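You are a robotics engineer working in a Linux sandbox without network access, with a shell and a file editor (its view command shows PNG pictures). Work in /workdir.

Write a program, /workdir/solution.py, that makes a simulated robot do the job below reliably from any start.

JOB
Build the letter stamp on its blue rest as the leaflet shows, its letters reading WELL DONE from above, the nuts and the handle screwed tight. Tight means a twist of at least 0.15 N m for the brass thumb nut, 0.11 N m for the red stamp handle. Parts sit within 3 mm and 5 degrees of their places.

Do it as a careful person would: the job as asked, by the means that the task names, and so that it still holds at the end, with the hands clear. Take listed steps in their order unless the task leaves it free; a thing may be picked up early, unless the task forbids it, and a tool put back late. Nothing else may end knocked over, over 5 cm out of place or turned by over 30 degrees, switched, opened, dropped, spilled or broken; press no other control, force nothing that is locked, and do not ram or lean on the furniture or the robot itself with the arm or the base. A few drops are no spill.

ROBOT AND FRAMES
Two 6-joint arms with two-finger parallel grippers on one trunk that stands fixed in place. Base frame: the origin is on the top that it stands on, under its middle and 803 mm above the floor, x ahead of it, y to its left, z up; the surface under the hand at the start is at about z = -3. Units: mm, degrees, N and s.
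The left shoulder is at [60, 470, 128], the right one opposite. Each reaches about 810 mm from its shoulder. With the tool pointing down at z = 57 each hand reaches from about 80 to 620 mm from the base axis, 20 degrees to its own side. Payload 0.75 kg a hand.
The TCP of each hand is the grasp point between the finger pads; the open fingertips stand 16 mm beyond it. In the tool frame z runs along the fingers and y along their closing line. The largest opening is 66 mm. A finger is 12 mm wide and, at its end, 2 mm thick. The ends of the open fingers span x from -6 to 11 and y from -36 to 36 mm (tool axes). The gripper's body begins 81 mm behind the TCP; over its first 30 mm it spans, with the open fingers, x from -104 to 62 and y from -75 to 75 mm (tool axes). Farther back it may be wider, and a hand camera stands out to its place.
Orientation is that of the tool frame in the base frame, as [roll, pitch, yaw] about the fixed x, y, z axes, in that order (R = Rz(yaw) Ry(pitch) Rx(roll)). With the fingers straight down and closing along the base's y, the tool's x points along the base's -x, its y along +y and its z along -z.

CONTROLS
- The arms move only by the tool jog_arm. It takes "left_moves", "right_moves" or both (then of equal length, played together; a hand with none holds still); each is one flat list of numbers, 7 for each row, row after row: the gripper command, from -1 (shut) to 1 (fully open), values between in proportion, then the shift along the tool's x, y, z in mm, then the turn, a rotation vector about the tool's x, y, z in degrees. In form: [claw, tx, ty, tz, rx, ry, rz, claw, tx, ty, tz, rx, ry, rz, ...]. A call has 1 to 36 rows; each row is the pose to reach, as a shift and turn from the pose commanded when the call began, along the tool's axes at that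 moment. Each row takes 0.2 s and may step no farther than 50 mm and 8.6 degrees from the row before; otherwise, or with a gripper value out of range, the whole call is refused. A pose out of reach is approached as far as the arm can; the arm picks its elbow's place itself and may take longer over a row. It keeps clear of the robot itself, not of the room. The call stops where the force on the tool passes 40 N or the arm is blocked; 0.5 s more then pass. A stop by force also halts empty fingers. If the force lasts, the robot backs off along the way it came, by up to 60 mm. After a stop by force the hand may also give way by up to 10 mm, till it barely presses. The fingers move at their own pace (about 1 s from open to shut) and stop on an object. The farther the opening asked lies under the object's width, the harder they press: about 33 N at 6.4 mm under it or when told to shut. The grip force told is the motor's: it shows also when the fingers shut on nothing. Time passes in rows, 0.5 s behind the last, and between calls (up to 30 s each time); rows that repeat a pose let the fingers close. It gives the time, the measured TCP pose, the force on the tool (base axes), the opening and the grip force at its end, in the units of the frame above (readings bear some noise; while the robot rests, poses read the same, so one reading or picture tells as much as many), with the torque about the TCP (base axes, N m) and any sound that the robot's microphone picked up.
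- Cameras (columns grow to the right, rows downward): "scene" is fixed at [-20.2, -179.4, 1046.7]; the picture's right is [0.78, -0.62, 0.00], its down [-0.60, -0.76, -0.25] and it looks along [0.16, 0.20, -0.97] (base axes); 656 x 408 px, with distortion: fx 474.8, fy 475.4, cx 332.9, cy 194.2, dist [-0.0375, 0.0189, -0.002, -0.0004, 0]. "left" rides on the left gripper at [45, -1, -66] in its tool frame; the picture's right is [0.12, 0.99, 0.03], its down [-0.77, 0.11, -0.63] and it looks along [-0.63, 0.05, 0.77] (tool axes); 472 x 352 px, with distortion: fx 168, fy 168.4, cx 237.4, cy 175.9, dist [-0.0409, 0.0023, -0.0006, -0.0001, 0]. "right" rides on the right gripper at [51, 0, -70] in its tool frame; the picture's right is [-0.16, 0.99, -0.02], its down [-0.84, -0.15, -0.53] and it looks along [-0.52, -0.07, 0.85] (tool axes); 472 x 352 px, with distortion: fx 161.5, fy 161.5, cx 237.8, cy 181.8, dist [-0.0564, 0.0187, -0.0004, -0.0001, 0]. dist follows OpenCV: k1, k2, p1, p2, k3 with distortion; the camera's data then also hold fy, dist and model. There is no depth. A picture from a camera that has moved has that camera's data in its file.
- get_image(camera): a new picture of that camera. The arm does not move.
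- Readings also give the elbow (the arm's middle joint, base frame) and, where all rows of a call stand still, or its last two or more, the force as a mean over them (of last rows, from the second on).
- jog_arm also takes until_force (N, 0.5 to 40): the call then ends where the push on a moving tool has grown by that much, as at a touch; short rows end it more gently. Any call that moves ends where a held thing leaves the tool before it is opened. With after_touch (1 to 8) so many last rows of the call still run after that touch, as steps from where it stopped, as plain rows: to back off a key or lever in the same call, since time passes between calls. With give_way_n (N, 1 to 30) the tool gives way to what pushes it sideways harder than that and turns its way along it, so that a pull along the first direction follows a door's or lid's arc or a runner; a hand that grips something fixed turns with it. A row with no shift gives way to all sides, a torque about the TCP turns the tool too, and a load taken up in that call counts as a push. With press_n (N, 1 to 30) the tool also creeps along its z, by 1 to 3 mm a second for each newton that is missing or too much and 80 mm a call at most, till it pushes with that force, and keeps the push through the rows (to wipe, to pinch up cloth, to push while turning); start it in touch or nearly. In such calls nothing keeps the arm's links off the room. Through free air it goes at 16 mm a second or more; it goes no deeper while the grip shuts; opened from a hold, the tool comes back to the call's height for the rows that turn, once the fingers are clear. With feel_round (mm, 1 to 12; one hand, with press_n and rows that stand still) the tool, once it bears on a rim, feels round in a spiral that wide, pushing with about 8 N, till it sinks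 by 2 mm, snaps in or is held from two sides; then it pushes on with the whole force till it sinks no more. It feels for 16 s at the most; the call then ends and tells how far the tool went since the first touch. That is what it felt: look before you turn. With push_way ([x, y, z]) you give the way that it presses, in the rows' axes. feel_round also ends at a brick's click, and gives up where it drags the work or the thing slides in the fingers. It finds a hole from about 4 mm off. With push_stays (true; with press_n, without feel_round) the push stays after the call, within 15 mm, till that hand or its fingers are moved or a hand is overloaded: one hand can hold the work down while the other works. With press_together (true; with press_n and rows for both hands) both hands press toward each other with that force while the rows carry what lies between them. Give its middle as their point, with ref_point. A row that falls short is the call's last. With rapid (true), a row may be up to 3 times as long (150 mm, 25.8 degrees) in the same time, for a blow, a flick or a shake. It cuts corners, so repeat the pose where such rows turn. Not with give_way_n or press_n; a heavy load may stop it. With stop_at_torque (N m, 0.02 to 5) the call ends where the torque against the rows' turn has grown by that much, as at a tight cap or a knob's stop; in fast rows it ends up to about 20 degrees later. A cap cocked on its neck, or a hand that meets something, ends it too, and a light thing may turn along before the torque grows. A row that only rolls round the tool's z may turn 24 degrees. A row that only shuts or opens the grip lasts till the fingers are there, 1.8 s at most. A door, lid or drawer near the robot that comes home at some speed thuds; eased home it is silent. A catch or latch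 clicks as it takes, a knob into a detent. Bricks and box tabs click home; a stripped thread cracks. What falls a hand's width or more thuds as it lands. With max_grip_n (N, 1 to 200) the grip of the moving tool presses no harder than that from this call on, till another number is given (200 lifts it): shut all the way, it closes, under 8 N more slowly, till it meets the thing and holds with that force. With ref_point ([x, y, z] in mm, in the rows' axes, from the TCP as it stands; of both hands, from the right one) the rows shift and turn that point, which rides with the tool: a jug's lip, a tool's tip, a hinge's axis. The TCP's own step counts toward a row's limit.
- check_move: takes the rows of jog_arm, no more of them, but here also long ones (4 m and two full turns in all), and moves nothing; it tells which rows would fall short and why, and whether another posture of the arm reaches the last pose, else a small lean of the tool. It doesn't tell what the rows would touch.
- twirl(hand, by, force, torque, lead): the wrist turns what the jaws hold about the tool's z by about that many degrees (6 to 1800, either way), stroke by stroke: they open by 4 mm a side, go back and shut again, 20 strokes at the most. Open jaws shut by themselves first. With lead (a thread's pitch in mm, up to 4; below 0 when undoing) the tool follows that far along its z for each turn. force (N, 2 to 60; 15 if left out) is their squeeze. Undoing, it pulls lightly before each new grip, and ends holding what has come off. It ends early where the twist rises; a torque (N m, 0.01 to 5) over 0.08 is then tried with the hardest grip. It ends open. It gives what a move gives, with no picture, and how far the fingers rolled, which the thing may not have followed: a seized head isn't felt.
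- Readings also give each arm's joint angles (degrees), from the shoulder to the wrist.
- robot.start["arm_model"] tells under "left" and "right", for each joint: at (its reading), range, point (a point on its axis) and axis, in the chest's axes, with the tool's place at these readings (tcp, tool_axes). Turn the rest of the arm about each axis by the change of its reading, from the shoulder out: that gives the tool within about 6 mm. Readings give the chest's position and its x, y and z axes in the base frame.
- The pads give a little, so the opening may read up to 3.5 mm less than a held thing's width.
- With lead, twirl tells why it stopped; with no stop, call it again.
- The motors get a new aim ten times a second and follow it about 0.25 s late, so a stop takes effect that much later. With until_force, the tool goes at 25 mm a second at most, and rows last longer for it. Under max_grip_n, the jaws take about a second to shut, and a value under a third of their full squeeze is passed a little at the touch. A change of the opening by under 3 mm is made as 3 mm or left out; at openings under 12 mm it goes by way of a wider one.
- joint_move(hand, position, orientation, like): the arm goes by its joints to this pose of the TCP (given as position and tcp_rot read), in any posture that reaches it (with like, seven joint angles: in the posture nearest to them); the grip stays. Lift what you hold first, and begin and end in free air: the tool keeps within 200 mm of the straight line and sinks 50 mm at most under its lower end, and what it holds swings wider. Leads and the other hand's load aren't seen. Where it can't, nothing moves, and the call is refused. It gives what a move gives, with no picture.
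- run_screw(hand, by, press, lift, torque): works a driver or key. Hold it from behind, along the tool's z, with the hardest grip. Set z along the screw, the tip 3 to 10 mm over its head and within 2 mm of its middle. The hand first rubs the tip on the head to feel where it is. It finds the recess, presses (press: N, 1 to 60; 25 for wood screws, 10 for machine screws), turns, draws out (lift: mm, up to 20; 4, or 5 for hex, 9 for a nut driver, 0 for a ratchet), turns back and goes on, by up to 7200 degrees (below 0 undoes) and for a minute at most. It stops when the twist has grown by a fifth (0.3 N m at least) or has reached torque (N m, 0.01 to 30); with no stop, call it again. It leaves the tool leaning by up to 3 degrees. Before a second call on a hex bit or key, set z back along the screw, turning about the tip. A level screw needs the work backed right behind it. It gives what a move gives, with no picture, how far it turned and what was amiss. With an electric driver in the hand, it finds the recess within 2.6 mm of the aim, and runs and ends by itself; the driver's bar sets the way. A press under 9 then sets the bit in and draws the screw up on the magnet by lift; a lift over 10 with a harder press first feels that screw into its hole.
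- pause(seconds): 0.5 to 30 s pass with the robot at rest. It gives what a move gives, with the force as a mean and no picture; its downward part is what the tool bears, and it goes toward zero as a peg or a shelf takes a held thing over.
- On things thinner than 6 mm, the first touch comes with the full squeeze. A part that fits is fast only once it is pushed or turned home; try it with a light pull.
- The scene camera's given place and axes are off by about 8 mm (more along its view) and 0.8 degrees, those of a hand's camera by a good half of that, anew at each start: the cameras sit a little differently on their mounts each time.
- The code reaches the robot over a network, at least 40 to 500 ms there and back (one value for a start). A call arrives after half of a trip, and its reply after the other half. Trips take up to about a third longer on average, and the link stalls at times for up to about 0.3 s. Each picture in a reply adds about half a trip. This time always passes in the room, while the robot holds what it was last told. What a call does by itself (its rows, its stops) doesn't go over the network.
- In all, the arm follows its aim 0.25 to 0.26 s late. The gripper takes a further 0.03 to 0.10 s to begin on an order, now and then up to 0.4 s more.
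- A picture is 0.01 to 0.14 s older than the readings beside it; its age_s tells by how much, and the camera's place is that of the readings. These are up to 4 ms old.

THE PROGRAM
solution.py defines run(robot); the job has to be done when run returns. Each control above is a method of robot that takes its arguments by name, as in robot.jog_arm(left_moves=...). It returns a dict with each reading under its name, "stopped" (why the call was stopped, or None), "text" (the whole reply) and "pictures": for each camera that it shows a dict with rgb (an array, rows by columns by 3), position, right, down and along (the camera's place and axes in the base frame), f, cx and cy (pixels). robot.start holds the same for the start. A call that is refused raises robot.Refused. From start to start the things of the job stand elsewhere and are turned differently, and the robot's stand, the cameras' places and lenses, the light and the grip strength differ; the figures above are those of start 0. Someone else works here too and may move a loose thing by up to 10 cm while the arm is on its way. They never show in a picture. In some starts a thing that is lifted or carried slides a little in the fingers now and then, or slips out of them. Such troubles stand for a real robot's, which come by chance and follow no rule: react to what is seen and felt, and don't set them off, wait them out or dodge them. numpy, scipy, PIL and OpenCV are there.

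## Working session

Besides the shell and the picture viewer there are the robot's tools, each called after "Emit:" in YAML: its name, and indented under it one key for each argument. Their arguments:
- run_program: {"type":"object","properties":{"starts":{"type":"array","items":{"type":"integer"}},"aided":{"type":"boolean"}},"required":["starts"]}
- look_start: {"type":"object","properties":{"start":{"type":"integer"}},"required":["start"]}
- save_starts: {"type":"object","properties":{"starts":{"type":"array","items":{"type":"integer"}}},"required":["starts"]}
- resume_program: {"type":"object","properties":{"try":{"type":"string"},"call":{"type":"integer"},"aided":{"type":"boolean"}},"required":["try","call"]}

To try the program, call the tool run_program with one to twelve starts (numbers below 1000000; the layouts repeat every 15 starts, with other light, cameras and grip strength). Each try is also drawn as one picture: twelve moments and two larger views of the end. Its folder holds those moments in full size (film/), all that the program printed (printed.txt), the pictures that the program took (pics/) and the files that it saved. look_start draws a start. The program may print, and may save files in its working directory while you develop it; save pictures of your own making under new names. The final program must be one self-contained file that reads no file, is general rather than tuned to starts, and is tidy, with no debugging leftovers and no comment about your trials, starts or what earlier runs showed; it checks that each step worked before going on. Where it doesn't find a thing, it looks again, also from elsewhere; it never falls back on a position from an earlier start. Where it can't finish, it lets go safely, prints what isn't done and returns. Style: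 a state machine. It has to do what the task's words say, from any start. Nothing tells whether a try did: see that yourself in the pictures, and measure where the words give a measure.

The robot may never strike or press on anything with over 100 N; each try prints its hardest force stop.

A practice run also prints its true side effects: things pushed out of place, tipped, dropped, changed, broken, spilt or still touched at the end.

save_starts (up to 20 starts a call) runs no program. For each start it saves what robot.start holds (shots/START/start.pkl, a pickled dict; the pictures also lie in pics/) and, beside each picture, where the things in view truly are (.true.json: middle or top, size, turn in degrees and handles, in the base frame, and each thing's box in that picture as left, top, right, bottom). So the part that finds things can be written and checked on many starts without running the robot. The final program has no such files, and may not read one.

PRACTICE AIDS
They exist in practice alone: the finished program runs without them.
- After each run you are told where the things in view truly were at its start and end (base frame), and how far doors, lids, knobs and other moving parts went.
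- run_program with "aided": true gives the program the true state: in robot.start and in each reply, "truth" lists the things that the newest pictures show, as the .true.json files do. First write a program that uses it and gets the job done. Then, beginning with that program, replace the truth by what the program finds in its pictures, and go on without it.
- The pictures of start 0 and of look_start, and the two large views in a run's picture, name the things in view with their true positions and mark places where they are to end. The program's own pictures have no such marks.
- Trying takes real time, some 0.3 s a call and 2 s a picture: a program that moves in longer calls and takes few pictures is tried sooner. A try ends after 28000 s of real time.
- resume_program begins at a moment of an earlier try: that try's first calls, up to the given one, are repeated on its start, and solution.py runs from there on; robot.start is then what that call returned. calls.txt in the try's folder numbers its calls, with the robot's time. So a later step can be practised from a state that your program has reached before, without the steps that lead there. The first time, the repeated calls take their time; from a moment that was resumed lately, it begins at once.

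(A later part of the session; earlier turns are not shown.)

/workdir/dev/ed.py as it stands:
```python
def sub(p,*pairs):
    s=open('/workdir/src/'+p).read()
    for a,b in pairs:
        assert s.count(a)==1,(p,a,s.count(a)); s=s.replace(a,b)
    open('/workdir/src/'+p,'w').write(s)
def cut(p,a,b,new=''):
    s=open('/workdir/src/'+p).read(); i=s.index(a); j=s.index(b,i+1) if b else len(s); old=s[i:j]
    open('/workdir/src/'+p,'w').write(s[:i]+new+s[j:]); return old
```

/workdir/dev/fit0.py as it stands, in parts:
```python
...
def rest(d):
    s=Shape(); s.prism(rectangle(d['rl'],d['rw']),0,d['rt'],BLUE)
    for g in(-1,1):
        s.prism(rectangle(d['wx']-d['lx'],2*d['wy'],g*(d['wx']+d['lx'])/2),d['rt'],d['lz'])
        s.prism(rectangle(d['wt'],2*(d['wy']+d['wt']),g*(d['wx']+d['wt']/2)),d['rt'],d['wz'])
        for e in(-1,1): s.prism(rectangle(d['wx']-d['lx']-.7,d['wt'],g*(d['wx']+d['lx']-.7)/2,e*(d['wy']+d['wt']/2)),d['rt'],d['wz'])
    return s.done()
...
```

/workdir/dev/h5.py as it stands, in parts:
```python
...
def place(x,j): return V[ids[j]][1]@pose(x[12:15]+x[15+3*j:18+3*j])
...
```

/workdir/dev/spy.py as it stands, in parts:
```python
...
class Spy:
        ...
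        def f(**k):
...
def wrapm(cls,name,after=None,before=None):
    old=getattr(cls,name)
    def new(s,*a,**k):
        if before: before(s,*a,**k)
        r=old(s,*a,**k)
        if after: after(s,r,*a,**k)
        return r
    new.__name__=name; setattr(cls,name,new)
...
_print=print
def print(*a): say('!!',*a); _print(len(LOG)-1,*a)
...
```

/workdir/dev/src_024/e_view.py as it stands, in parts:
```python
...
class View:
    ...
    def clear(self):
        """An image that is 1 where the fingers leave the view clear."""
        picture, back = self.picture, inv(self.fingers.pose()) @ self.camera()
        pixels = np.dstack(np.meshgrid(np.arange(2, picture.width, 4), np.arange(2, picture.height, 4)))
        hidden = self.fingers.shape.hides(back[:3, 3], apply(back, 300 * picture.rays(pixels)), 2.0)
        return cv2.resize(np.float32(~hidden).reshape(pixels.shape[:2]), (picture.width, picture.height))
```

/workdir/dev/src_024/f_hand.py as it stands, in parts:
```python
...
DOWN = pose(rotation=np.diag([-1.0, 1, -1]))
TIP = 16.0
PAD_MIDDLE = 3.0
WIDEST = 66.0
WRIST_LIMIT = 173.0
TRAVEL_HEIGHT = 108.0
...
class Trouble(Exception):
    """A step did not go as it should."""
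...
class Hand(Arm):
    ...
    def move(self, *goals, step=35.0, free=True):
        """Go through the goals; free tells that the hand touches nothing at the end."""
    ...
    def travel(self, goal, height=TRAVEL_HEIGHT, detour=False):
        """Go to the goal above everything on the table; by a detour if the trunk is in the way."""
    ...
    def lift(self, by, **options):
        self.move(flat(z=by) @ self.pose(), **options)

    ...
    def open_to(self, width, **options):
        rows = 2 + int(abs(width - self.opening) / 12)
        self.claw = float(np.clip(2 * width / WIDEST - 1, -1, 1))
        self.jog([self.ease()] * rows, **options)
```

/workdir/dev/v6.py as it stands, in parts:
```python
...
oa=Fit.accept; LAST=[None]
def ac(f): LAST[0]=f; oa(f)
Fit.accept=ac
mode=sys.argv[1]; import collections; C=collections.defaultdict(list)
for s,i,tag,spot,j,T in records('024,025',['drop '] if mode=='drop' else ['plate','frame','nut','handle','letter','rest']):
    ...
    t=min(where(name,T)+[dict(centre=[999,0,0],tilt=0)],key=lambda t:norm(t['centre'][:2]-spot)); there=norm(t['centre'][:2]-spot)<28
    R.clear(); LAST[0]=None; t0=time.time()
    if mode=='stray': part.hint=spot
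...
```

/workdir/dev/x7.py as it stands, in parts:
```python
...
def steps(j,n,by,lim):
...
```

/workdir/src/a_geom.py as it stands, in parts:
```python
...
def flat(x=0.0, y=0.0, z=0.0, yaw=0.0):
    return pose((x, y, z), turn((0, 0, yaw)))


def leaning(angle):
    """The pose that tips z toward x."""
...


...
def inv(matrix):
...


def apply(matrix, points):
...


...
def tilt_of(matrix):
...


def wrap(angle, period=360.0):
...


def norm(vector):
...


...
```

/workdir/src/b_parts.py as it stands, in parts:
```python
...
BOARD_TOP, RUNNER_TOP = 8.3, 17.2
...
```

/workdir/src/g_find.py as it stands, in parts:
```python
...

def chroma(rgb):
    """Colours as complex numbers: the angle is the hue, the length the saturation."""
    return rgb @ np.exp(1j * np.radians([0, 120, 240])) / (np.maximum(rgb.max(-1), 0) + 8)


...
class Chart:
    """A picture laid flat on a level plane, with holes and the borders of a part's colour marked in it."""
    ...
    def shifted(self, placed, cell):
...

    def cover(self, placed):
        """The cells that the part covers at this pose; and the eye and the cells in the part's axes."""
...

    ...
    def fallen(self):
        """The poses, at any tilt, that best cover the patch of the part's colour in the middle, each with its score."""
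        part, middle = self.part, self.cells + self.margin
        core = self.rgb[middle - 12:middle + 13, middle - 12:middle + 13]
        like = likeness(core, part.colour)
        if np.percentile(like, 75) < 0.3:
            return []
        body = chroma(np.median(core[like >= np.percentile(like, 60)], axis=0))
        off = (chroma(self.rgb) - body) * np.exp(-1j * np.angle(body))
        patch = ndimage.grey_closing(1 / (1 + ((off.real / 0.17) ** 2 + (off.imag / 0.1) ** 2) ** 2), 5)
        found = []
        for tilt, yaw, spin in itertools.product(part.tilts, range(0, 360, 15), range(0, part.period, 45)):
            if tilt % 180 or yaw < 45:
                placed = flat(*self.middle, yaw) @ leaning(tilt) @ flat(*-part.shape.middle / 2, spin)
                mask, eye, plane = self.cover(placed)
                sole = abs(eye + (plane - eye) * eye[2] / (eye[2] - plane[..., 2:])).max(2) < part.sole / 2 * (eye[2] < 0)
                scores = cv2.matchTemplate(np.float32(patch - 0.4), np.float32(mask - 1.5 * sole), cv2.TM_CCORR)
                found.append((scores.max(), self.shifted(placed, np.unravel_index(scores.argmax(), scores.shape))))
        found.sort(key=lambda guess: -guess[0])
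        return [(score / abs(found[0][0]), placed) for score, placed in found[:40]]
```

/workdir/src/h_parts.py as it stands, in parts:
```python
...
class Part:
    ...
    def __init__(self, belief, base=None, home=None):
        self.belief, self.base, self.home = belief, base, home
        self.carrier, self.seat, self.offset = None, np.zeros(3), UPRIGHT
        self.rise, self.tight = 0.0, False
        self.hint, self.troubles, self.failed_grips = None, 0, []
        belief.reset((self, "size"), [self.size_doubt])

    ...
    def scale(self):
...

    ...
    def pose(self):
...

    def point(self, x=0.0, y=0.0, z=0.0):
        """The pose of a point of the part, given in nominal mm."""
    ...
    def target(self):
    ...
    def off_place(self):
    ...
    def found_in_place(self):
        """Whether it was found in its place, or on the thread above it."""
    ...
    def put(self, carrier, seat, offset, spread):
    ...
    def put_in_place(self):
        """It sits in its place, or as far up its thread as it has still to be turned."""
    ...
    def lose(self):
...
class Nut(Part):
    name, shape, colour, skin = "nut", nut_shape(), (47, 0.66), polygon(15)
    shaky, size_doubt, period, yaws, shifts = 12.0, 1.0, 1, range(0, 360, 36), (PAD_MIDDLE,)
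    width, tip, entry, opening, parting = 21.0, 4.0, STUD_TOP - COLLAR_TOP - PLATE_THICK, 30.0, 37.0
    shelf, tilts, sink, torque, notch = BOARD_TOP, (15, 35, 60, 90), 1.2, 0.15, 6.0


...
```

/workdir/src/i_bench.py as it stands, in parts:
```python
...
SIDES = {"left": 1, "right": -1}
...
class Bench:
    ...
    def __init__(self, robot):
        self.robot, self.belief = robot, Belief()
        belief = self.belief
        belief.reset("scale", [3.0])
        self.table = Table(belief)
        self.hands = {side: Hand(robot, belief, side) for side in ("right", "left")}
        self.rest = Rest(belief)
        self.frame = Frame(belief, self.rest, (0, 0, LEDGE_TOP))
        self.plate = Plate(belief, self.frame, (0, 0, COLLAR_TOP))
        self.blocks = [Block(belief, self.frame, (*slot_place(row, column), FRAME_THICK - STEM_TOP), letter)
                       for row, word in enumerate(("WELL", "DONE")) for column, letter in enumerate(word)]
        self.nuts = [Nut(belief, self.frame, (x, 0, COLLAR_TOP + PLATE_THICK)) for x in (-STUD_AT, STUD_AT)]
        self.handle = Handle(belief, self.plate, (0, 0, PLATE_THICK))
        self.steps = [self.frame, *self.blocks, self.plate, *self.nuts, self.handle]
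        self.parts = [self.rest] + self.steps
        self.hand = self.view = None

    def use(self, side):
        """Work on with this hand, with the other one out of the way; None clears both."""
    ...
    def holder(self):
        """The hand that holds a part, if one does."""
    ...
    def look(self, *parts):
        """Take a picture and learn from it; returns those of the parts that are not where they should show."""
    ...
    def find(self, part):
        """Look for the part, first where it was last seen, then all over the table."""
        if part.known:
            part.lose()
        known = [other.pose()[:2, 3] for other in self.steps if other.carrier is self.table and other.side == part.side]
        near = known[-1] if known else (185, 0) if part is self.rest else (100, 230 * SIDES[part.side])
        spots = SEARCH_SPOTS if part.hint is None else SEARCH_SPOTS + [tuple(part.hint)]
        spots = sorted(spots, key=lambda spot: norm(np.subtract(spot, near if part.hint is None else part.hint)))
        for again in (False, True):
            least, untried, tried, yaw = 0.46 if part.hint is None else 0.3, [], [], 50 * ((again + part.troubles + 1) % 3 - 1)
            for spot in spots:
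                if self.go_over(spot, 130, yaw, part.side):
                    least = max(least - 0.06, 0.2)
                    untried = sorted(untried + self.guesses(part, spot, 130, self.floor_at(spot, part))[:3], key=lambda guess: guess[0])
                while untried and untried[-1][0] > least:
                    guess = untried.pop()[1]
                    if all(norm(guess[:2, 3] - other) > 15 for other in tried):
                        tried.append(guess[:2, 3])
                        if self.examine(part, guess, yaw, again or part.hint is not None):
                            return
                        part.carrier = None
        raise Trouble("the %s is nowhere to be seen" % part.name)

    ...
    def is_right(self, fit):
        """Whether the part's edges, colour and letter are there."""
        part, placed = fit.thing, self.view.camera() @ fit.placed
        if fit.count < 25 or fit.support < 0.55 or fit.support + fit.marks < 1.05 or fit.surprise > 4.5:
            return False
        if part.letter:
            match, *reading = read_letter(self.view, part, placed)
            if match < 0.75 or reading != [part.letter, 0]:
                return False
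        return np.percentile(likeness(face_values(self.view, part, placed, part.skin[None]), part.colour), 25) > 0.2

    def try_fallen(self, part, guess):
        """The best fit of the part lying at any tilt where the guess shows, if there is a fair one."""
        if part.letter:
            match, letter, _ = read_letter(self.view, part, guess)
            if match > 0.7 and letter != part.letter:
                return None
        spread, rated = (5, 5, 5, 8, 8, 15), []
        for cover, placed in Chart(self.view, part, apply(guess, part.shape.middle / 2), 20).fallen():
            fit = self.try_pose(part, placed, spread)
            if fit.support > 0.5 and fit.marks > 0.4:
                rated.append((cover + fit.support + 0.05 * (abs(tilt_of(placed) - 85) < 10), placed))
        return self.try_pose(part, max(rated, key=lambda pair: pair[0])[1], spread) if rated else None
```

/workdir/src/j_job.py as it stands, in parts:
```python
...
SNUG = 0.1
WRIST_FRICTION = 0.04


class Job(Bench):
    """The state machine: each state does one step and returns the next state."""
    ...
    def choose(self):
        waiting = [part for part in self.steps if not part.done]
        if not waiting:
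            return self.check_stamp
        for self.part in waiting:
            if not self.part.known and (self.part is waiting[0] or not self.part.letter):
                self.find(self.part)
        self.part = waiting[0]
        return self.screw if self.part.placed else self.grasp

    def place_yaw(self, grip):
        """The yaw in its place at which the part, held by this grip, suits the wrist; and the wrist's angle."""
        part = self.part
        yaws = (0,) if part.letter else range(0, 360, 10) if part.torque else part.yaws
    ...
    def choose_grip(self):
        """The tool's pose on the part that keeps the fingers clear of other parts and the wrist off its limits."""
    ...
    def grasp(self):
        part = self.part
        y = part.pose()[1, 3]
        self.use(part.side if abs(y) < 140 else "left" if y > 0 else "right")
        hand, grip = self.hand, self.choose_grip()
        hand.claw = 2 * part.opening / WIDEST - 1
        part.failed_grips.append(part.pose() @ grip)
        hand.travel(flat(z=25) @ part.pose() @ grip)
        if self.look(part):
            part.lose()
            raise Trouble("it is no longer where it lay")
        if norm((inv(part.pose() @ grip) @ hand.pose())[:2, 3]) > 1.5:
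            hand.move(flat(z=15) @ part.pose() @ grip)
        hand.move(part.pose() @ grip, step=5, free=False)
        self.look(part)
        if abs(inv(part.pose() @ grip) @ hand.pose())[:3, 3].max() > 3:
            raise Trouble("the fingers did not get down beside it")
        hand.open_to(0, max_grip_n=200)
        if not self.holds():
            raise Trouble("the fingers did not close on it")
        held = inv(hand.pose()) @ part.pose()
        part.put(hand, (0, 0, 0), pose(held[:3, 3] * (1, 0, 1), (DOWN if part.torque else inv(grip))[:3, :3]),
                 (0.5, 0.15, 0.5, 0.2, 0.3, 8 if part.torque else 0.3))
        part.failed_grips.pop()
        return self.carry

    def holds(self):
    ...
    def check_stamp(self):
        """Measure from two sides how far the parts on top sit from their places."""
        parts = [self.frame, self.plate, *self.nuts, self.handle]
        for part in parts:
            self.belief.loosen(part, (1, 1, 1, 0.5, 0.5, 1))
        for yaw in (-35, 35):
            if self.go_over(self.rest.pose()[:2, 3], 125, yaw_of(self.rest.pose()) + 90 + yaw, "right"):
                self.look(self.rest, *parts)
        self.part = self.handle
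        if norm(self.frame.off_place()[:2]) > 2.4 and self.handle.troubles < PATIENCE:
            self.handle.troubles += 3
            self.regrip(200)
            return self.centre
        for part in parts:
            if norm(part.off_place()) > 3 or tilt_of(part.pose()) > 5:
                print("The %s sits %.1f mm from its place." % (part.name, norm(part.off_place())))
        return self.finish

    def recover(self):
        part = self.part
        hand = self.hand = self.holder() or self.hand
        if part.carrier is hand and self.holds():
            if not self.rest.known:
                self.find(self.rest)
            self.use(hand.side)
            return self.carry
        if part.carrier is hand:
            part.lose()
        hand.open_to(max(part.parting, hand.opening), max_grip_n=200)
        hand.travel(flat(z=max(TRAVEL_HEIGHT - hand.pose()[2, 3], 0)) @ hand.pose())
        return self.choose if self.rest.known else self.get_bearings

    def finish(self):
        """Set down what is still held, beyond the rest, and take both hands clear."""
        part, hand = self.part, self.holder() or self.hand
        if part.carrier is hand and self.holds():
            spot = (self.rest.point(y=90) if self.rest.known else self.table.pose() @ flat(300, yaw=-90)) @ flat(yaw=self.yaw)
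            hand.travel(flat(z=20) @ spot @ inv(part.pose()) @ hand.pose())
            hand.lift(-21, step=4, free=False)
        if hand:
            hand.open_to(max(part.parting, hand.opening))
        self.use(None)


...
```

View /workdir/v/a.png

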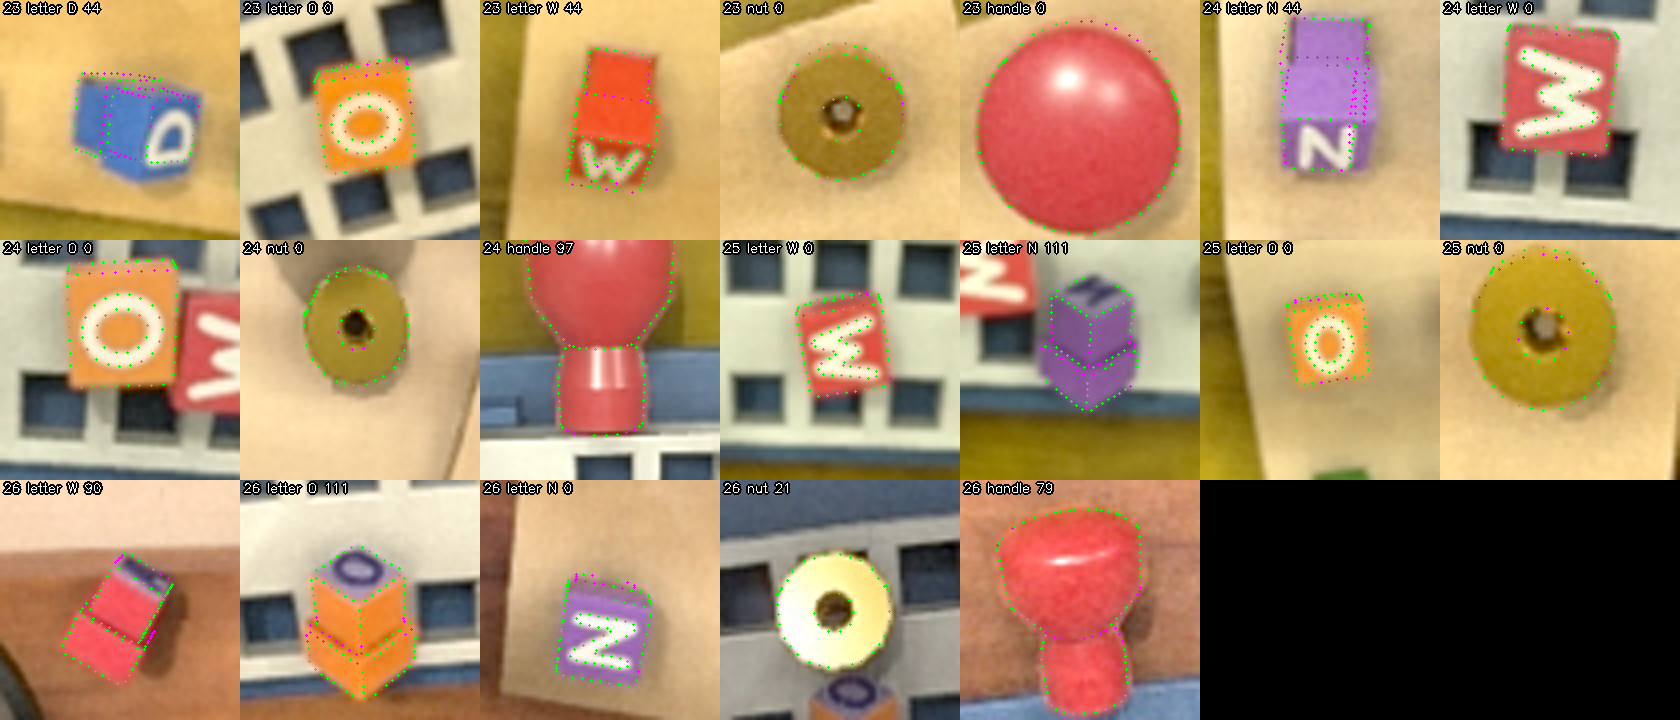

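```bash
cd /workdir && python - <<'E'
exec(open('/workdir/dev/ed.py').read())
cut('g_find.py',"        found = []\n        for tilt, yaw, spin",None,'''
        def guess(placed):
            mask, eye, plane = self.cover(placed)
            sole = abs(eye + (plane - eye) * eye[2] / (eye[2] - plane[..., 2:])).max(2) < part.sole / 2 * (eye[2] < 0)
            scores = cv2.matchTemplate(np.float32(patch - 0.4), np.float32(mask - 1.5 * sole), cv2.TM_CCORR)
            return scores.max(), self.shifted(placed, np.unravel_index(scores.argmax(), scores.shape))

        found = []
        for tilt in part.tilts:
            guesses = [guess(flat(*self.middle, yaw) @ leaning(tilt) @ flat(*-part.shape.middle / 2, spin))
                       for yaw in range(0, 360, 15) for spin in range(0, part.period, 45)]
            found += sorted(guesses, key=by_score)[-6:]
        best = max(1, *map(by_score, found))
        return [(score / best, placed) for score, placed in found]
''')
sub('g_find.py',("def chroma(rgb):","def by_score(guess):\n    return guess[0]\n\n\ndef chroma(rgb):"))
sub('i_bench.py',("key=lambda guess: guess[0]","key=by_score"),("key=lambda pair: pair[0]","key=by_score"),
("cover + fit.support + 0.05 * (abs(tilt_of(placed) - 85) < 10)","cover + fit.support + 0.6 * (fit.marks - 0.5) * (fit.edges.marks.sum() > 8)"),
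("fit.support < 0.55 or fit.support + fit.marks < 1.05 or fit.surprise > 4.5","fit.support < 0.5 or 2 * fit.support + min(fit.marks, 0.6) < 1.6 or fit.surprise > 5"),
("fit.support < 0.5 or 2 * fit.support + min(fit.marks, 0.6) < 1.6","fit.support < 0.5 or fit.support + (fit.marks if fit.edges.marks.any() else 0.43) < 1"))
E
export OMP_NUM_THREADS=1; python dev/v6.py drop > /tmp/o1 2>&1 & python dev/v6.py stray; wait; grep -v " 0 True" /tmp/o1
```

```text
('frame', True, True) 7 25:0.85/0.94/0.9 23:0.87/0.96/1.0 21:0.90/0.96/1.1 26:0.91/0.97/0.9 20:0.92/0.96/0.8 24:0.93/0.97/1.0 22:0.94/0.97/0.8
('handle', True, True) 7 26:0.87/1.00/1.2 23:0.88/1.00/1.4 22:0.88/1.00/2.1 21:0.89/1.00/2.7 20:0.90/1.00/1.9 25:0.94/1.00/2.8 24:0.95/1.00/0.7
('letter', True, True) 24 22:0.77/0.94/1.8 22:0.80/0.82/0.6 20:0.81/0.91/1.1 22:0.82/0.88/1.5 22:0.83/0.86/1.2 22:0.83/0.95/0.6 22:0.84/0.91/0.9
('nut', False, False) 11 22:0.38/0.38/1.4 22:0.37/0.27/1.4 22:0.35/0.49/2.5 22:0.35/0.24/1.5 22:0.32/0.10/1.5 22:0.31/0.31/1.8 22:0.31/0.23/1.0
('nut', False, True) 12 22:0.53/0.54/3.8 22:0.53/0.50/3.8 22:0.43/0.11/2.2T99 22:0.31/0.26/2.2T107 22:0.30/0.27/2.7T99 22:0.28/0.20/1.0T75 22:0.27/0.08/1.8T100
('nut', True, True) 16 25:0.56/0.61/1.1 22:0.63/0.62/2.5 21:0.63/0.64/0.7 26:0.64/0.65/1.3 25:0.66/0.65/1.4 26:0.69/0.61/1.3 23:0.71/0.64/1.4
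('plate', False, False) 20 20:0.65/0.25/3.0 20:0.52/0.22/2.2 20:0.47/0.11/5.0 20:0.46/0.25/1.8 20:0.45/0.20/4.9 20:0.45/0.19/0.8 20:0.40/0.18/3.5
('plate', False, True) 1 20:0.64/0.51/2.1
('plate', True, True) 9 21:0.63/0.90/0.7 20:0.65/0.85/1.0 25:0.70/0.83/1.1 20:0.70/0.89/1.0 22:0.70/0.91/0.9 26:0.72/0.91/1.0 23:0.76/0.91/1.4
('rest', True, True) 3 20:0.71/1.00/1.4 21:0.72/1.00/2.3 22:0.81/1.00/4.1
23 letter D 44 True ['0.36/0.09/2.6', '0.18/0.11/3.1', '0.21/0.13/1.2'] 8s 42 [ 1.  1. -3.]
23 letter W 44 True ['0.30/0.11/1.2', '0.29/0.09/3.8', '0.24/0.16/2.1'] 7s 46 [-4.  2.  1.]
24 letter N 44 True ['0.42/0.20/2.6', '0.34/0.12/2.4', '0.48/0.32/4.0'] 8s 41 [-6. -1. -4.]
24 handle 97 True ['0.46/1.00/3.8', '0.47/1.00/3.7', '0.19/1.00/3.4'] 4s 87 [-5. -1.  0.]
25 letter N 111 True ['0.28/0.27/1.5', '0.57/0.98/4.1'] 7s 104 [-6.  1.  1.]
26 letter W 90 True ['0.36/0.30/2.8', '0.22/0.14/4.5', '0.25/0.23/2.1'] 7s 89 [0. 0. 5.]
26 letter O 111 True ['0.34/0.19/2.6', '0.24/0.14/3.4', '0.32/0.18/5.1'] 7s 113 [ 3. -1.  0.]
26 nut 21 True ['0.92/0.91/1.4'] 0s 0 [ 1. -2. -0.]
26 handle 79 True ['0.40/1.00/2.3', '0.35/1.00/3.8', '0.19/1.00/4.0'] 4s 77 [ 3. -1.  6.]
```

```bash
cd /workdir && python - <<'E'
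s=open('dev/v6.py').read()
s=s.replace("def ac(f): LAST[0]=f; oa(f)","def ac(f): LAST[0]=f; R.append('A%.2f/%.2f/%.1f/%d'%(f.support,f.marks,f.surprise,f.count)); oa(f)").replace("[:7])","[:12])").replace("ok,R,","ok,R[-1:],")
s=s.replace("    R.clear();","    if mode=='stray' and there: continue\n    R.clear();")
open('dev/v6.py','w').write(s)
E
export OMP_NUM_THREADS=1; python dev/v6.py drop > /tmp/o1 2>&1 & python dev/v6.py stray | grep True; wait; grep -v " 0 True" /tmp/o1; sed -n '/def find/,$p' src/i_bench.py
```

```text
('nut', False, True) 12 22:A0.85/0.97/1.8/33T99 22:A0.76/0.93/2.3/67T99 22:A0.75/0.99/3.1/67T102 22:A0.72/0.99/3.6/43T98 22:A0.71/1.00/2.8/67T102 22:A0.69/1.00/2.9/67T100 22:A0.62/0.95/2.7/67T100 22:A0.53/0.54/3.8/46 22:A0.53/0.50/3.8/66 22:A0.52/0.87/2.8/62T107 22:A0.51/1.00/2.7/42T75 22:A0.31/1.00/2.0/49T92
('plate', False, True) 1 20:A0.64/0.51/2.1/123
23 letter D 44 True ['A0.66/0.93/0.6/95'] 7s 42 [ 1.  1. -3.]
23 letter W 44 True ['A0.74/0.94/2.7/99'] 7s 46 [-4.  2.  1.]
24 letter N 44 True ['A0.73/0.97/0.7/102'] 7s 41 [-6. -1. -4.]
24 handle 97 True ['A0.69/1.00/1.9/91'] 4s 87 [-5. -1.  0.]
25 letter N 111 True ['A0.51/1.00/1.9/83'] 7s 104 [-6.  1.  1.]
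26 letter W 90 True ['A0.70/1.00/3.3/67'] 7s 89 [0. 0. 5.]
26 letter O 111 True ['A0.67/1.00/1.1/85'] 7s 113 [ 3. -1.  0.]
26 nut 21 True ['A0.92/0.91/1.4/48'] 0s 0 [ 1. -2. -0.]
26 handle 79 True ['A0.60/1.00/3.3/90'] 4s 77 [ 3. -1.  6.]
    def find(self, part):
        """Look for the part, first where it was last seen, then all over the table."""
        if part.known:
            part.lose()
        known = [other.pose()[:2, 3] for other in self.steps if other.carrier is self.table and other.side == part.side]
        near = known[-1] if known else (185, 0) if part is self.rest else (100, 230 * SIDES[part.side])
        spots = SEARCH_SPOTS if part.hint is None else SEARCH_SPOTS + [tuple(part.hint)]
        spots = sorted(spots, key=lambda spot: norm(np.subtract(spot, near if part.hint is None else part.hint)))
        for again in (False, True):
            least, untried, tried, yaw = 0.46 if part.hint is None else 0.3, [], [], 50 * ((again + part.troubles + 1) % 3 - 1)
            for spot in spots:
                if self.go_over(spot, 130, yaw, part.side):
                    least = max(least - 0.06, 0.2)
                    untried = sorted(untried + self.guesses(part, spot, 130, self.floor_at(spot, part))[:3], key=by_score)
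                while untried and untried[-1][0] > least:
                    guess = untried.pop()[1]
                    if all(norm(guess[:2, 3] - other) > 15 for other in tried):
                        tried.append(guess[:2, 3])
                        if self.examine(part, guess, yaw, again or part.hint is not None):
                            return
                        part.carrier = None
        raise Trouble("the %s is nowhere to be seen" % part.name)

    def go_over(self, spot, height, yaw, side):
        """Look down on the spot with the nearer free hand; tells whether it could."""
        free = [other for other, hand in self.hands.items() if hand is not self.holder()]
        self.use(max(free, key=lambda other: SIDES[other] * (spot[1] + 140 * SIDES[side])))
        goal = self.vantage(spot, height, yaw)
        goal[:2, 3] *= max(1, 125 / norm(goal[:2, 3]))
        self.hand.claw = 1.0
        try:
            self.hand.travel(goal, height)
        except OutOfReach:
            return False
        self.look()
        return True

    def floor_at(self, spot, part):
        """The height at which the part would lie at the spot: on its board, unless it has strayed."""
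        floor = self.table.pose()[2, 3] + part.shelf
        if part.hint is None:
            return floor
        under = [other.point(*other.shape.middle)[2, 3] - 3 for other in self.stamp() if other.known and other is not part
                 and other.shape.hides(np.array([0, 0, 1e4]), apply(inv(other.pose()), [(*spot, floor - 50)]))[0]]
        return max([floor - part.shelf / 3] + under)

    def guesses(self, part, spot, reach, floor):
        """Poses near the spot at which the part may stand, the likeliest first; its twin is left out."""
        eye, top = self.view.camera()[:3, 3], part.shape.middle
        twins = [unit(apply(other.pose(), top) - eye) for other in self.steps if other.known and other is not part and other.name == part.name]
        return [(score, placed) for score, placed in Chart(self.view, part, (*spot, floor + top[2]), reach).upright(floor)
                if all(norm(unit(apply(placed, top) - eye) - twin) > 0.06 for twin in twins)]

    def examine(self, part, guess, yaw, strayed):
        """Look closely at a guess, and take it as the part's pose if it proves right.

        A part that may have strayed can lie at any height or tilt, so it takes a second view.
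        """
        spot, height, yaw = guess[:2, 3], *((115, wrap(yaw_of(guess) + 90, 180)) if part.large else (95, yaw))
        if not self.go_over(spot, height, yaw, part.side):
            return False
        floor, tilt = self.floor_at(spot, part), 4 if strayed and part.large and part.shelf else 0.1
        spread = (2.5, 2.5, 0.02 if part is self.rest else 8 if strayed else 2.5, tilt, tilt, 3 if part.large else 7)
        guesses = self.guesses(part, spot, 25, floor)[:3]
        fit = next(filter(self.is_right, (self.try_pose(part, placed, spread) for _, placed in guesses)), None)
        if not fit and strayed and part.tilts and guesses:
            fit = self.try_fallen(part, guesses[0][1])
        if not fit:
            return False
        if not part.large:
            fit.floor[6] = 4.0  # From afar, a shadow is easily taken for part of it.
        if tilt_of(part.pose()) < 1:
            self.belief.loosen(part, (30, 30, 0, 0, 0, 10))
        fit.accept()
        return not strayed or (self.go_over(part.pose()[:2, 3], height, yaw + 55, part.side) and not self.look(part))

    def try_pose(self, part, placed, spread):
        """The fit of the part from about this pose, turned as its letter or the stamp's axes ask."""
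        turned = read_letter(self.view, part, placed)[2] if part.letter else 180 * (part.large and abs(wrap(yaw_of(placed) + 90)) > 90)
        part.put(self.table, (0, 0, 0), inv(self.table.pose()) @ placed @ flat(yaw=turned), spread)
        return Fit(self.view, part)

    def is_right(self, fit):
        """Whether the part's edges, colour and letter are there."""
        part, placed = fit.thing, self.view.camera() @ fit.placed
        if fit.count < 25 or fit.support < 0.5 or fit.support + (fit.marks if fit.edges.marks.any() else 0.43) < 1 or fit.surprise > 5:
            return False
        if part.letter:
            match, *reading = read_letter(self.view, part, placed)
            if match < 0.75 or reading != [part.letter, 0]:
                return False
        return np.percentile(likeness(face_values(self.view, part, placed, part.skin[None]), part.colour), 25) > 0.2

    def try_fallen(self, part, guess):
        """The best fit of the part lying at any tilt where the guess shows, if there is a fair one."""
        if part.letter:
            match, letter, _ = read_letter(self.view, part, guess)
            if match > 0.7 and letter != part.letter:
                return None
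        spread, rated = (5, 5, 5, 8, 8, 15), []
        for cover, placed in Chart(self.view, part, apply(guess, part.shape.middle / 2), 20).fallen():
            fit = self.try_pose(part, placed, spread)
            if fit.support > 0.5 and fit.marks > 0.4:
                rated.append((cover + fit.support + 0.6 * (fit.marks - 0.5) * (fit.edges.marks.sum() > 8), placed))
        return self.try_pose(part, max(rated, key=by_score)[1], spread) if rated else None
```

```bash
cd /workdir && python - <<'E'
exec(open('/workdir/dev/ed.py').read())
sub('g_find.py',("""            sole = abs(eye + (plane - eye) * eye[2] / (eye[2] - plane[..., 2:])).max(2) < part.sole / 2 * (eye[2] < 0)
            scores = cv2.matchTemplate(np.float32(patch - 0.4), np.float32(mask - 1.5 * sole), cv2.TM_CCORR)
""","""            sole = abs(eye + (plane - eye) * eye[2] / (eye[2] - plane[..., 2:])).max(2) < part.sole / 2 * (eye[2] < 0)
            inside = mask & ~sole
            around = ndimage.maximum_filter(mask, 9) & ~inside
            scores = cv2.matchTemplate(np.float32(patch), np.float32(inside / inside.sum() - around / around.sum()), cv2.TM_CCORR)
"""),("""        best = max(1, *map(by_score, found))
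        return [(score / best, placed) for score, placed in found]
""","        return [(score, placed) for score, placed in found if score > 0.45]\n"))
sub('h_parts.py',("(15, 35, 60, 90)","(15, 35, 55)"))
sub('i_bench.py',("if fit.support > 0.5 and fit.marks > 0.4:","if fit.support > 0.47 and fit.marks > 0.5:"),
("else 0.43) < 1 or fit.surprise > 5:","else 0.55) < 1 + fit.surprise / 30:"))
s=open('dev/v6.py').read()
s=s.replace("mode=sys.argv[1]","of=Chart.fallen\ndef fa(s): r=of(s); BEST[0]=max([0]+[x[0] for x in r]); return r\nChart.fallen=fa; BEST=[0]\nmode=sys.argv[1]").replace("R.append('A%.2f/%.2f/%.1f/%d'%(f.support,f.marks,f.surprise,f.count))","R.append('A%.2f/%.2f/%.1f/c%.2f'%(f.support,f.marks,f.surprise,BEST[0]))")
open('dev/v6.py','w').write(s)
E
export OMP_NUM_THREADS=1; python dev/v6.py drop > /tmp/o1 2>&1 & python dev/v6.py stray | grep True; wait; grep -v " 0 True" /tmp/o1
```

```text
('nut', False, True) 4 22:A0.62/0.55/2.0/c0.71T64 22:A0.59/0.53/2.6/c0.61T71 22:A0.58/0.65/1.5/c0.72T63 22:A0.39/0.69/3.2/c0.66T15
('plate', False, True) 1 20:A0.64/0.51/2.1/c0.00
23 letter D 44 True ['A0.67/0.91/2.4/c0.73'] 8s 40 [ 1.  2. -5.]
23 letter W 44 True ['A0.69/0.86/2.1/c0.79'] 7s 38 [ 0.  2. -4.]
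24 letter N 44 True ['A0.73/0.97/0.7/c0.79'] 7s 41 [-6. -1. -4.]
24 handle 97 True ['A0.70/1.00/1.9/c0.83'] 5s 86 [-5. -1.  0.]
25 letter N 111 True ['A0.61/1.00/1.5/c0.84'] 7s 113 [-6.  1. -1.]
26 letter W 90 True ['A0.51/1.00/1.8/c0.47'] 3s 87 [-0.  4. 12.]
26 letter O 111 True ['A0.67/1.00/1.1/c0.75'] 7s 113 [ 3. -1.  1.]
26 nut 21 True ['A0.92/0.91/1.4/c0.75'] 0s 0 [ 1. -2. -0.]
26 handle 79 True ['A0.60/1.00/3.6/c0.75'] 5s 75 [ 3. -2.  2.]
```

```bash
cd /workdir && python - <<'E'
exec(open('/workdir/dev/ed.py').read())
sub('g_find.py',("if score > 0.45]","if score > 0.35]"))
sub('h_parts.py',("shelf, tilts, sink, torque, notch = BOARD_TOP, (15, 35, 55), ","shelf, sink, torque, notch = BOARD_TOP, "))
sub('j_job.py',("WRIST_FRICTION = 0.04\n","WRIST_FRICTION = 0.04\nFALLEN = 25.0\nLEAN_BACK, LEAN_AHEAD = -52.0, 36.0\n"),
("""        for self.part in waiting:
            if not self.part.known and (self.part is waiting[0] or not self.part.letter):
                self.find(self.part)
        self.part = waiting[0]
        return self.screw if self.part.placed else self.grasp
""","""        for self.part in waiting:
            if not self.part.known and (self.part is waiting[0] or not self.part.letter):
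                self.find(self.part)
        part = self.part = waiting[0]
        if not part.placed and part.found_in_place():
            part.rise = np.clip(part.off_place()[2], 0, part.entry - part.sink) if part.torque else 0.0
            part.put_in_place()
        return self.grasp if not part.placed else self.screw if part.torque else self.choose
"""),
("""        hand, grip = self.hand, self.choose_grip()
        hand.claw = 2 * part.opening / WIDEST - 1
        part.failed_grips.append(part.pose() @ grip)
        hand.travel(flat(z=25) @ part.pose() @ grip)
        if self.look(part):
            part.lose()
            raise Trouble("it is no longer where it lay")
        if norm((inv(part.pose() @ grip) @ hand.pose())[:2, 3]) > 1.5:
            hand.move(flat(z=15) @ part.pose() @ grip)
        hand.move(part.pose() @ grip, step=5, free=False)
        self.look(part)
        if abs(inv(part.pose() @ grip) @ hand.pose())[:3, 3].max() > 3:
            raise Trouble("the fingers did not get down beside it")
        hand.open_to(0, max_grip_n=200)
        if not self.holds():
            raise Trouble("the fingers did not close on it")
        held = inv(hand.pose()) @ part.pose()
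        part.put(hand, (0, 0, 0), pose(held[:3, 3] * (1, 0, 1), (DOWN if part.torque else inv(grip))[:3, :3]),
                 (0.5, 0.15, 0.5, 0.2, 0.3, 8 if part.torque else 0.3))
        part.failed_grips.pop()
        return self.carry
""","""        if tilt_of(part.pose()) > FALLEN:
            self.close_on(self.fallen_grip)
            return self.set_down
        grip = self.choose_grip()
        part.failed_grips.append(part.pose() @ grip)
        self.close_on(lambda: part.pose() @ grip)
        part.failed_grips.pop()
        return self.carry

    def close_on(self, grip):
        \"\"\"Take hold of the part; grip gives the tool's pose on it, as it is now believed to lie.\"\"\"
        part, hand = self.part, self.hand
        hand.claw = 2 * part.opening / WIDEST - 1
        hand.travel(flat(z=25) @ grip())
        if self.look(part):
            raise Trouble("it is no longer where it lay")
        if norm((grip() - hand.pose())[:2, 3]) > 1.5:
            hand.move(flat(z=15) @ grip())
        for _ in range(2):
            hand.move(grip(), step=5, free=False)
            self.look(part)
            if abs(inv(grip()) @ hand.pose())[:3, 3].max() < 3:
                break
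        else:
            raise Trouble("the fingers did not get down beside it")
        hand.open_to(0, max_grip_n=200)
        if not self.holds():
            raise Trouble("the fingers did not close on it")
        held = pose((inv(hand.pose()) @ part.pose())[:3, 3] * (1, 0, 1), (inv(grip()) @ part.pose())[:3, :3])
        part.put(hand, (0, 0, 0), held, (0.5, 0.15, 0.5, 0.2, 0.3, 8 if part.torque else 0.3))

    def spare_spot(self):
        \"\"\"A pose on the bare table beyond the rest, on the hand's side, where the hand has room to lean.\"\"\"
        side = SIDES[self.hand.side]
        return self.table.pose() @ flat(self.rest.pose()[0, 3] + 100 if self.rest.known else 280, 135 * side, 0, -90 * side)

    def fallen_grip(self):
        \"\"\"The tool's pose across the head of a fallen part; it leans toward the head where there is room.\"\"\"
        head, spare = self.part.point(z=self.part.tip + PINCH), self.spare_spot()
        roomy = norm((head - spare)[:2, 3]) < 45 and head[:3, 2] @ spare[:3, 0] > 0.85
        yaw = np.degrees(np.arctan2(head[1, 2], head[0, 2]))
        return flat(*head[:3, 3], yaw) @ leaning(LEAN_AHEAD * roomy) @ DOWN @ flat(-PAD_MIDDLE, 0, PINCH - TIP)

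    def set_down(self):
        \"\"\"Put the held part on the spare spot, as nearly upright as the hand can lean, to take it afresh.\"\"\"
        part, hand = self.part, self.hand
        held, spare = DOWN @ inv(hand.pose()) @ part.pose(), self.spare_spot()
        lean = leaning(np.clip(wrap(-np.degrees(np.arctan2(held[0, 2], held[2, 2])) + 90) - 90, LEAN_BACK, LEAN_AHEAD))
        goal = spare @ flat(z=-apply(lean @ held, part.shape.rows[:, :3] * part.scale())[:, 2].min()) @ lean @ DOWN
        hand.travel(flat(z=25) @ goal)
        hand.move(goal, step=4, free=False)
        hand.open_to(part.opening)
        part.lose()
        hand.lift(50, step=15)
        part.set_downs += 1
        if part.set_downs > 3:
            raise Trouble("it had to be set down once more")
        return self.choose
"""),
("""            self.use(hand.side)
            return self.carry
        if part.carrier is hand:
            part.lose()
""","""            self.use(hand.side)
            return self.carry if part.troubles % 2 else self.set_down
        if part.known and part.base and not part.placed:
            part.lose()
"""),
("""        \"\"\"Set down what is still held, beyond the rest, and take both hands clear.\"\"\"
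        part, hand = self.part, self.holder() or self.hand
        if part.carrier is hand and self.holds():
            spot = (self.rest.point(y=90) if self.rest.known else self.table.pose() @ flat(300, yaw=-90)) @ flat(yaw=self.yaw)
            hand.travel(flat(z=20) @ spot @ inv(part.pose()) @ hand.pose())
            hand.lift(-21, step=4, free=False)
        if hand:
            hand.open_to(max(part.parting, hand.opening))
""","""        \"\"\"Set down what is still held, and take both hands clear.\"\"\"
        part = self.part
        hand = self.hand = self.holder() or self.hand
        if part.carrier is hand and self.holds():
            part.set_downs = 0
            self.set_down()
        hand.open_to(max(part.parting, hand.opening))
"""),
("""            if norm(part.off_place()) > 3 or tilt_of(part.pose()) > 5:
                print("The %s sits %.1f mm from its place." % (part.name, norm(part.off_place())))
""","""            aside, height = norm(part.off_place()[:2]), part.off_place()[2]
            if max(aside, height) > 3 or tilt_of(part.pose()) > 5:
                print("The %s seems to sit %.1f mm from its place." % (part.name, norm(part.off_place())))
"""))
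sub('h_parts.py',("self.hint, self.troubles, self.failed_grips = None, 0, []","self.hint, self.troubles, self.set_downs, self.failed_grips = None, 0, 0, []"))
sub('f_hand.py',("PAD_MIDDLE = 3.0\n","PAD_MIDDLE, PINCH = 3.0, 4.5\n"))
sub('i_bench.py',("        self.hand = self.view = None\n","        self.hand, self.view = self.hands[\"right\"], None\n"))
E
cat > dev/xa.py <<'E'
# whole job with deliberate drops
PLAN={}; rng=np.random.default_rng(5)
_carry=Job.carry
def carry(j):
    p=j.part; h=j.hand; k=j.steps.index(p)
    if k in DROP and k not in PLAN:
        PLAN[k]=1; h.lift(25,step=12); share=DROP[k]
        if share>=0:
            g=h.pose(); g[:2,3]+=share*(p.target()[:2,3]-g[:2,3])+(4,1); g[2,3]=TRAVEL_HEIGHT; h.travel(g)
        else: h.move(flat(4,1)@h.pose())
        h.open_to(p.opening); h.open_to(0); _print(len(LOG)-1,'dropped',p.name)
    return _carry(j)
Job.carry=carry
def _sd(j): _print(len(LOG)-1,'set down',j.part.name,'tilt %.0f'%tilt_of(j.part.pose()))
wrapm(Job,'set_down',None,_sd)
DROP={0:.45,1:-1,2:.55,3:.9,4:.6,5:0,9:.3,10:.5,11:.9,12:.45}
E
python dev/build.py spy xa
```

```text
1792 lines
```

Emit:
run_program:
  starts: [23]
  aided: true

```text
start 23: the program ran to its end; ended at 654 s after 262 calls; force stops 6, the hardest at 56 N; side effects: none; picture: runs/027_start23/film.png
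truly, at the start (base frame, mm): blue stamp rest middle [190.0, 16.0, 4.0], turned -70.0 degrees; white letter frame middle [69.0, -238.0, 28.0], turned 105.0 degrees; red letter block middle [16.0, 183.0, 14.0], turned 85.0 degrees; yellow letter block middle [75.0, 327.0, 14.0], turned -6.0 degrees; green letter block middle [72.0, 290.0, 14.0], turned 177.0 degrees; green letter block middle [62.0, 179.0, 14.0], turned -10.0 degrees; blue letter block middle [69.0, 253.0, 14.0], turned 85.0 degrees; orange letter block middle [65.0, 216.0, 14.0], turned -179.0 degrees; purple letter block middle [29.0, 331.0, 14.0], turned -2.0 degrees; yellow letter block middle [23.0, 257.0, 14.0], turned -9.0 degrees; brown back plate middle [141.0, -213.0, 18.0], turned 107.0 degrees; brass thumb nut middle [-3.0, -200.0, 7.0], turned 52.0 degrees; brass thumb nut middle [36.0, -317.0, 7.0], turned -167.0 degrees; red stamp handle middle [12.0, -254.0, 21.0], turned -16.0 degrees; letter stamp leaflet middle [501.0, -6.0, 124.0], turned -88.0 degrees; desk lamp middle [471.0, 595.0, 221.0], turned -89.0 degrees
truly, at the end (base frame, mm): blue stamp rest middle [190.0, 16.0, 4.0], turned -70.0 degrees; white letter frame middle [190.0, 16.0, 27.0], turned 109.0 degrees; red letter block middle [-18.0, 181.0, 2.0], turned 15.0 degrees; yellow letter block middle [73.0, 323.0, 14.0], turned -5.0 degrees; green letter block middle [70.0, 286.0, 14.0], turned 177.0 degrees; green letter block middle [62.0, 176.0, 14.0], turned -10.0 degrees; blue letter block middle [67.0, 250.0, 14.0], turned 86.0 degrees; orange letter block middle [65.0, 213.0, 14.0], turned -178.0 degrees; purple letter block middle [27.0, 327.0, 14.0], turned -1.0 degrees; yellow letter block middle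 [21.0, 253.0, 14.0], turned -8.0 degrees; brown back plate middle [139.0, -211.0, 18.0], turned 107.0 degrees; brass thumb nut middle [-3.0, -200.0, 7.0], turned 52.0 degrees; brass thumb nut middle [36.0, -317.0, 7.0], turned -167.0 degrees; red stamp handle middle [12.0, -254.0, 21.0], turned -16.0 degrees; blank white sheet middle [285.0, 341.0, -6.0], its own corners [[204.0, 440.0, -4.0], [219.0, 231.0, -3.0], [366.0, 242.0, -6.0], [351.0, 451.0, -6.0]], 100% lying open; stamped sheet middle [316.0, -332.0, -6.0], its own corners [[218.0, -226.0, -4.0], [213.0, -438.0, -6.0], [418.0, -440.0, -3.0], [417.0, -225.0, -6.0]], 100% lying open
truly, parts that move: red ink pad lid turns from 0 (shut) to 178 (open) degrees: -0 at the start, -0 to -0 on the way, -0 at the end
65 dropped frame
68 frame: it slipped out of the fingers
87 frame: a place is out of the right hand's reach
87 set down frame tilt 0
135 dropped letter W
139 letter W: it slipped out of the fingers
168 letter W: stopped in row 6 (left hand): the force on the tool passed its limit at 56 N (the readings are from after the stop); the commanded pose is now the measured one
185 letter W: the fingers did not get down beside it
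201 letter W: stopped in row 5 (left hand): the force on the tool passed its limit at 52 N (the readings are from after the stop); the commanded pose is now the measured one
215 letter W: stopped in row 8 (left hand): the force on the tool passed its limit at 49 N (the readings are from after the stop); the commanded pose is now the measured one
229 letter W: stopped in row 9 (left hand): the force on the tool passed its limit at 45 N (the readings are from after the stop); the commanded pose is now the measured one
245 letter W: stopped in row 6 (left hand): the force on the tool passed its limit at 50 N (the readings are from after the stop); the commanded pose is now the measured one
259 letter W: stopped in row 8 (left hand): the force on the tool passed its limit at 50 N (the readings are from after the stop); the commanded pose is now the measured one
262 Not done: letter W, letter E, letter L, letter L, letter D, letter O, letter N, letter E, plate, nut, nut, handle.
calls 263 pics 99 (480 44) real 595 cpu 72
```

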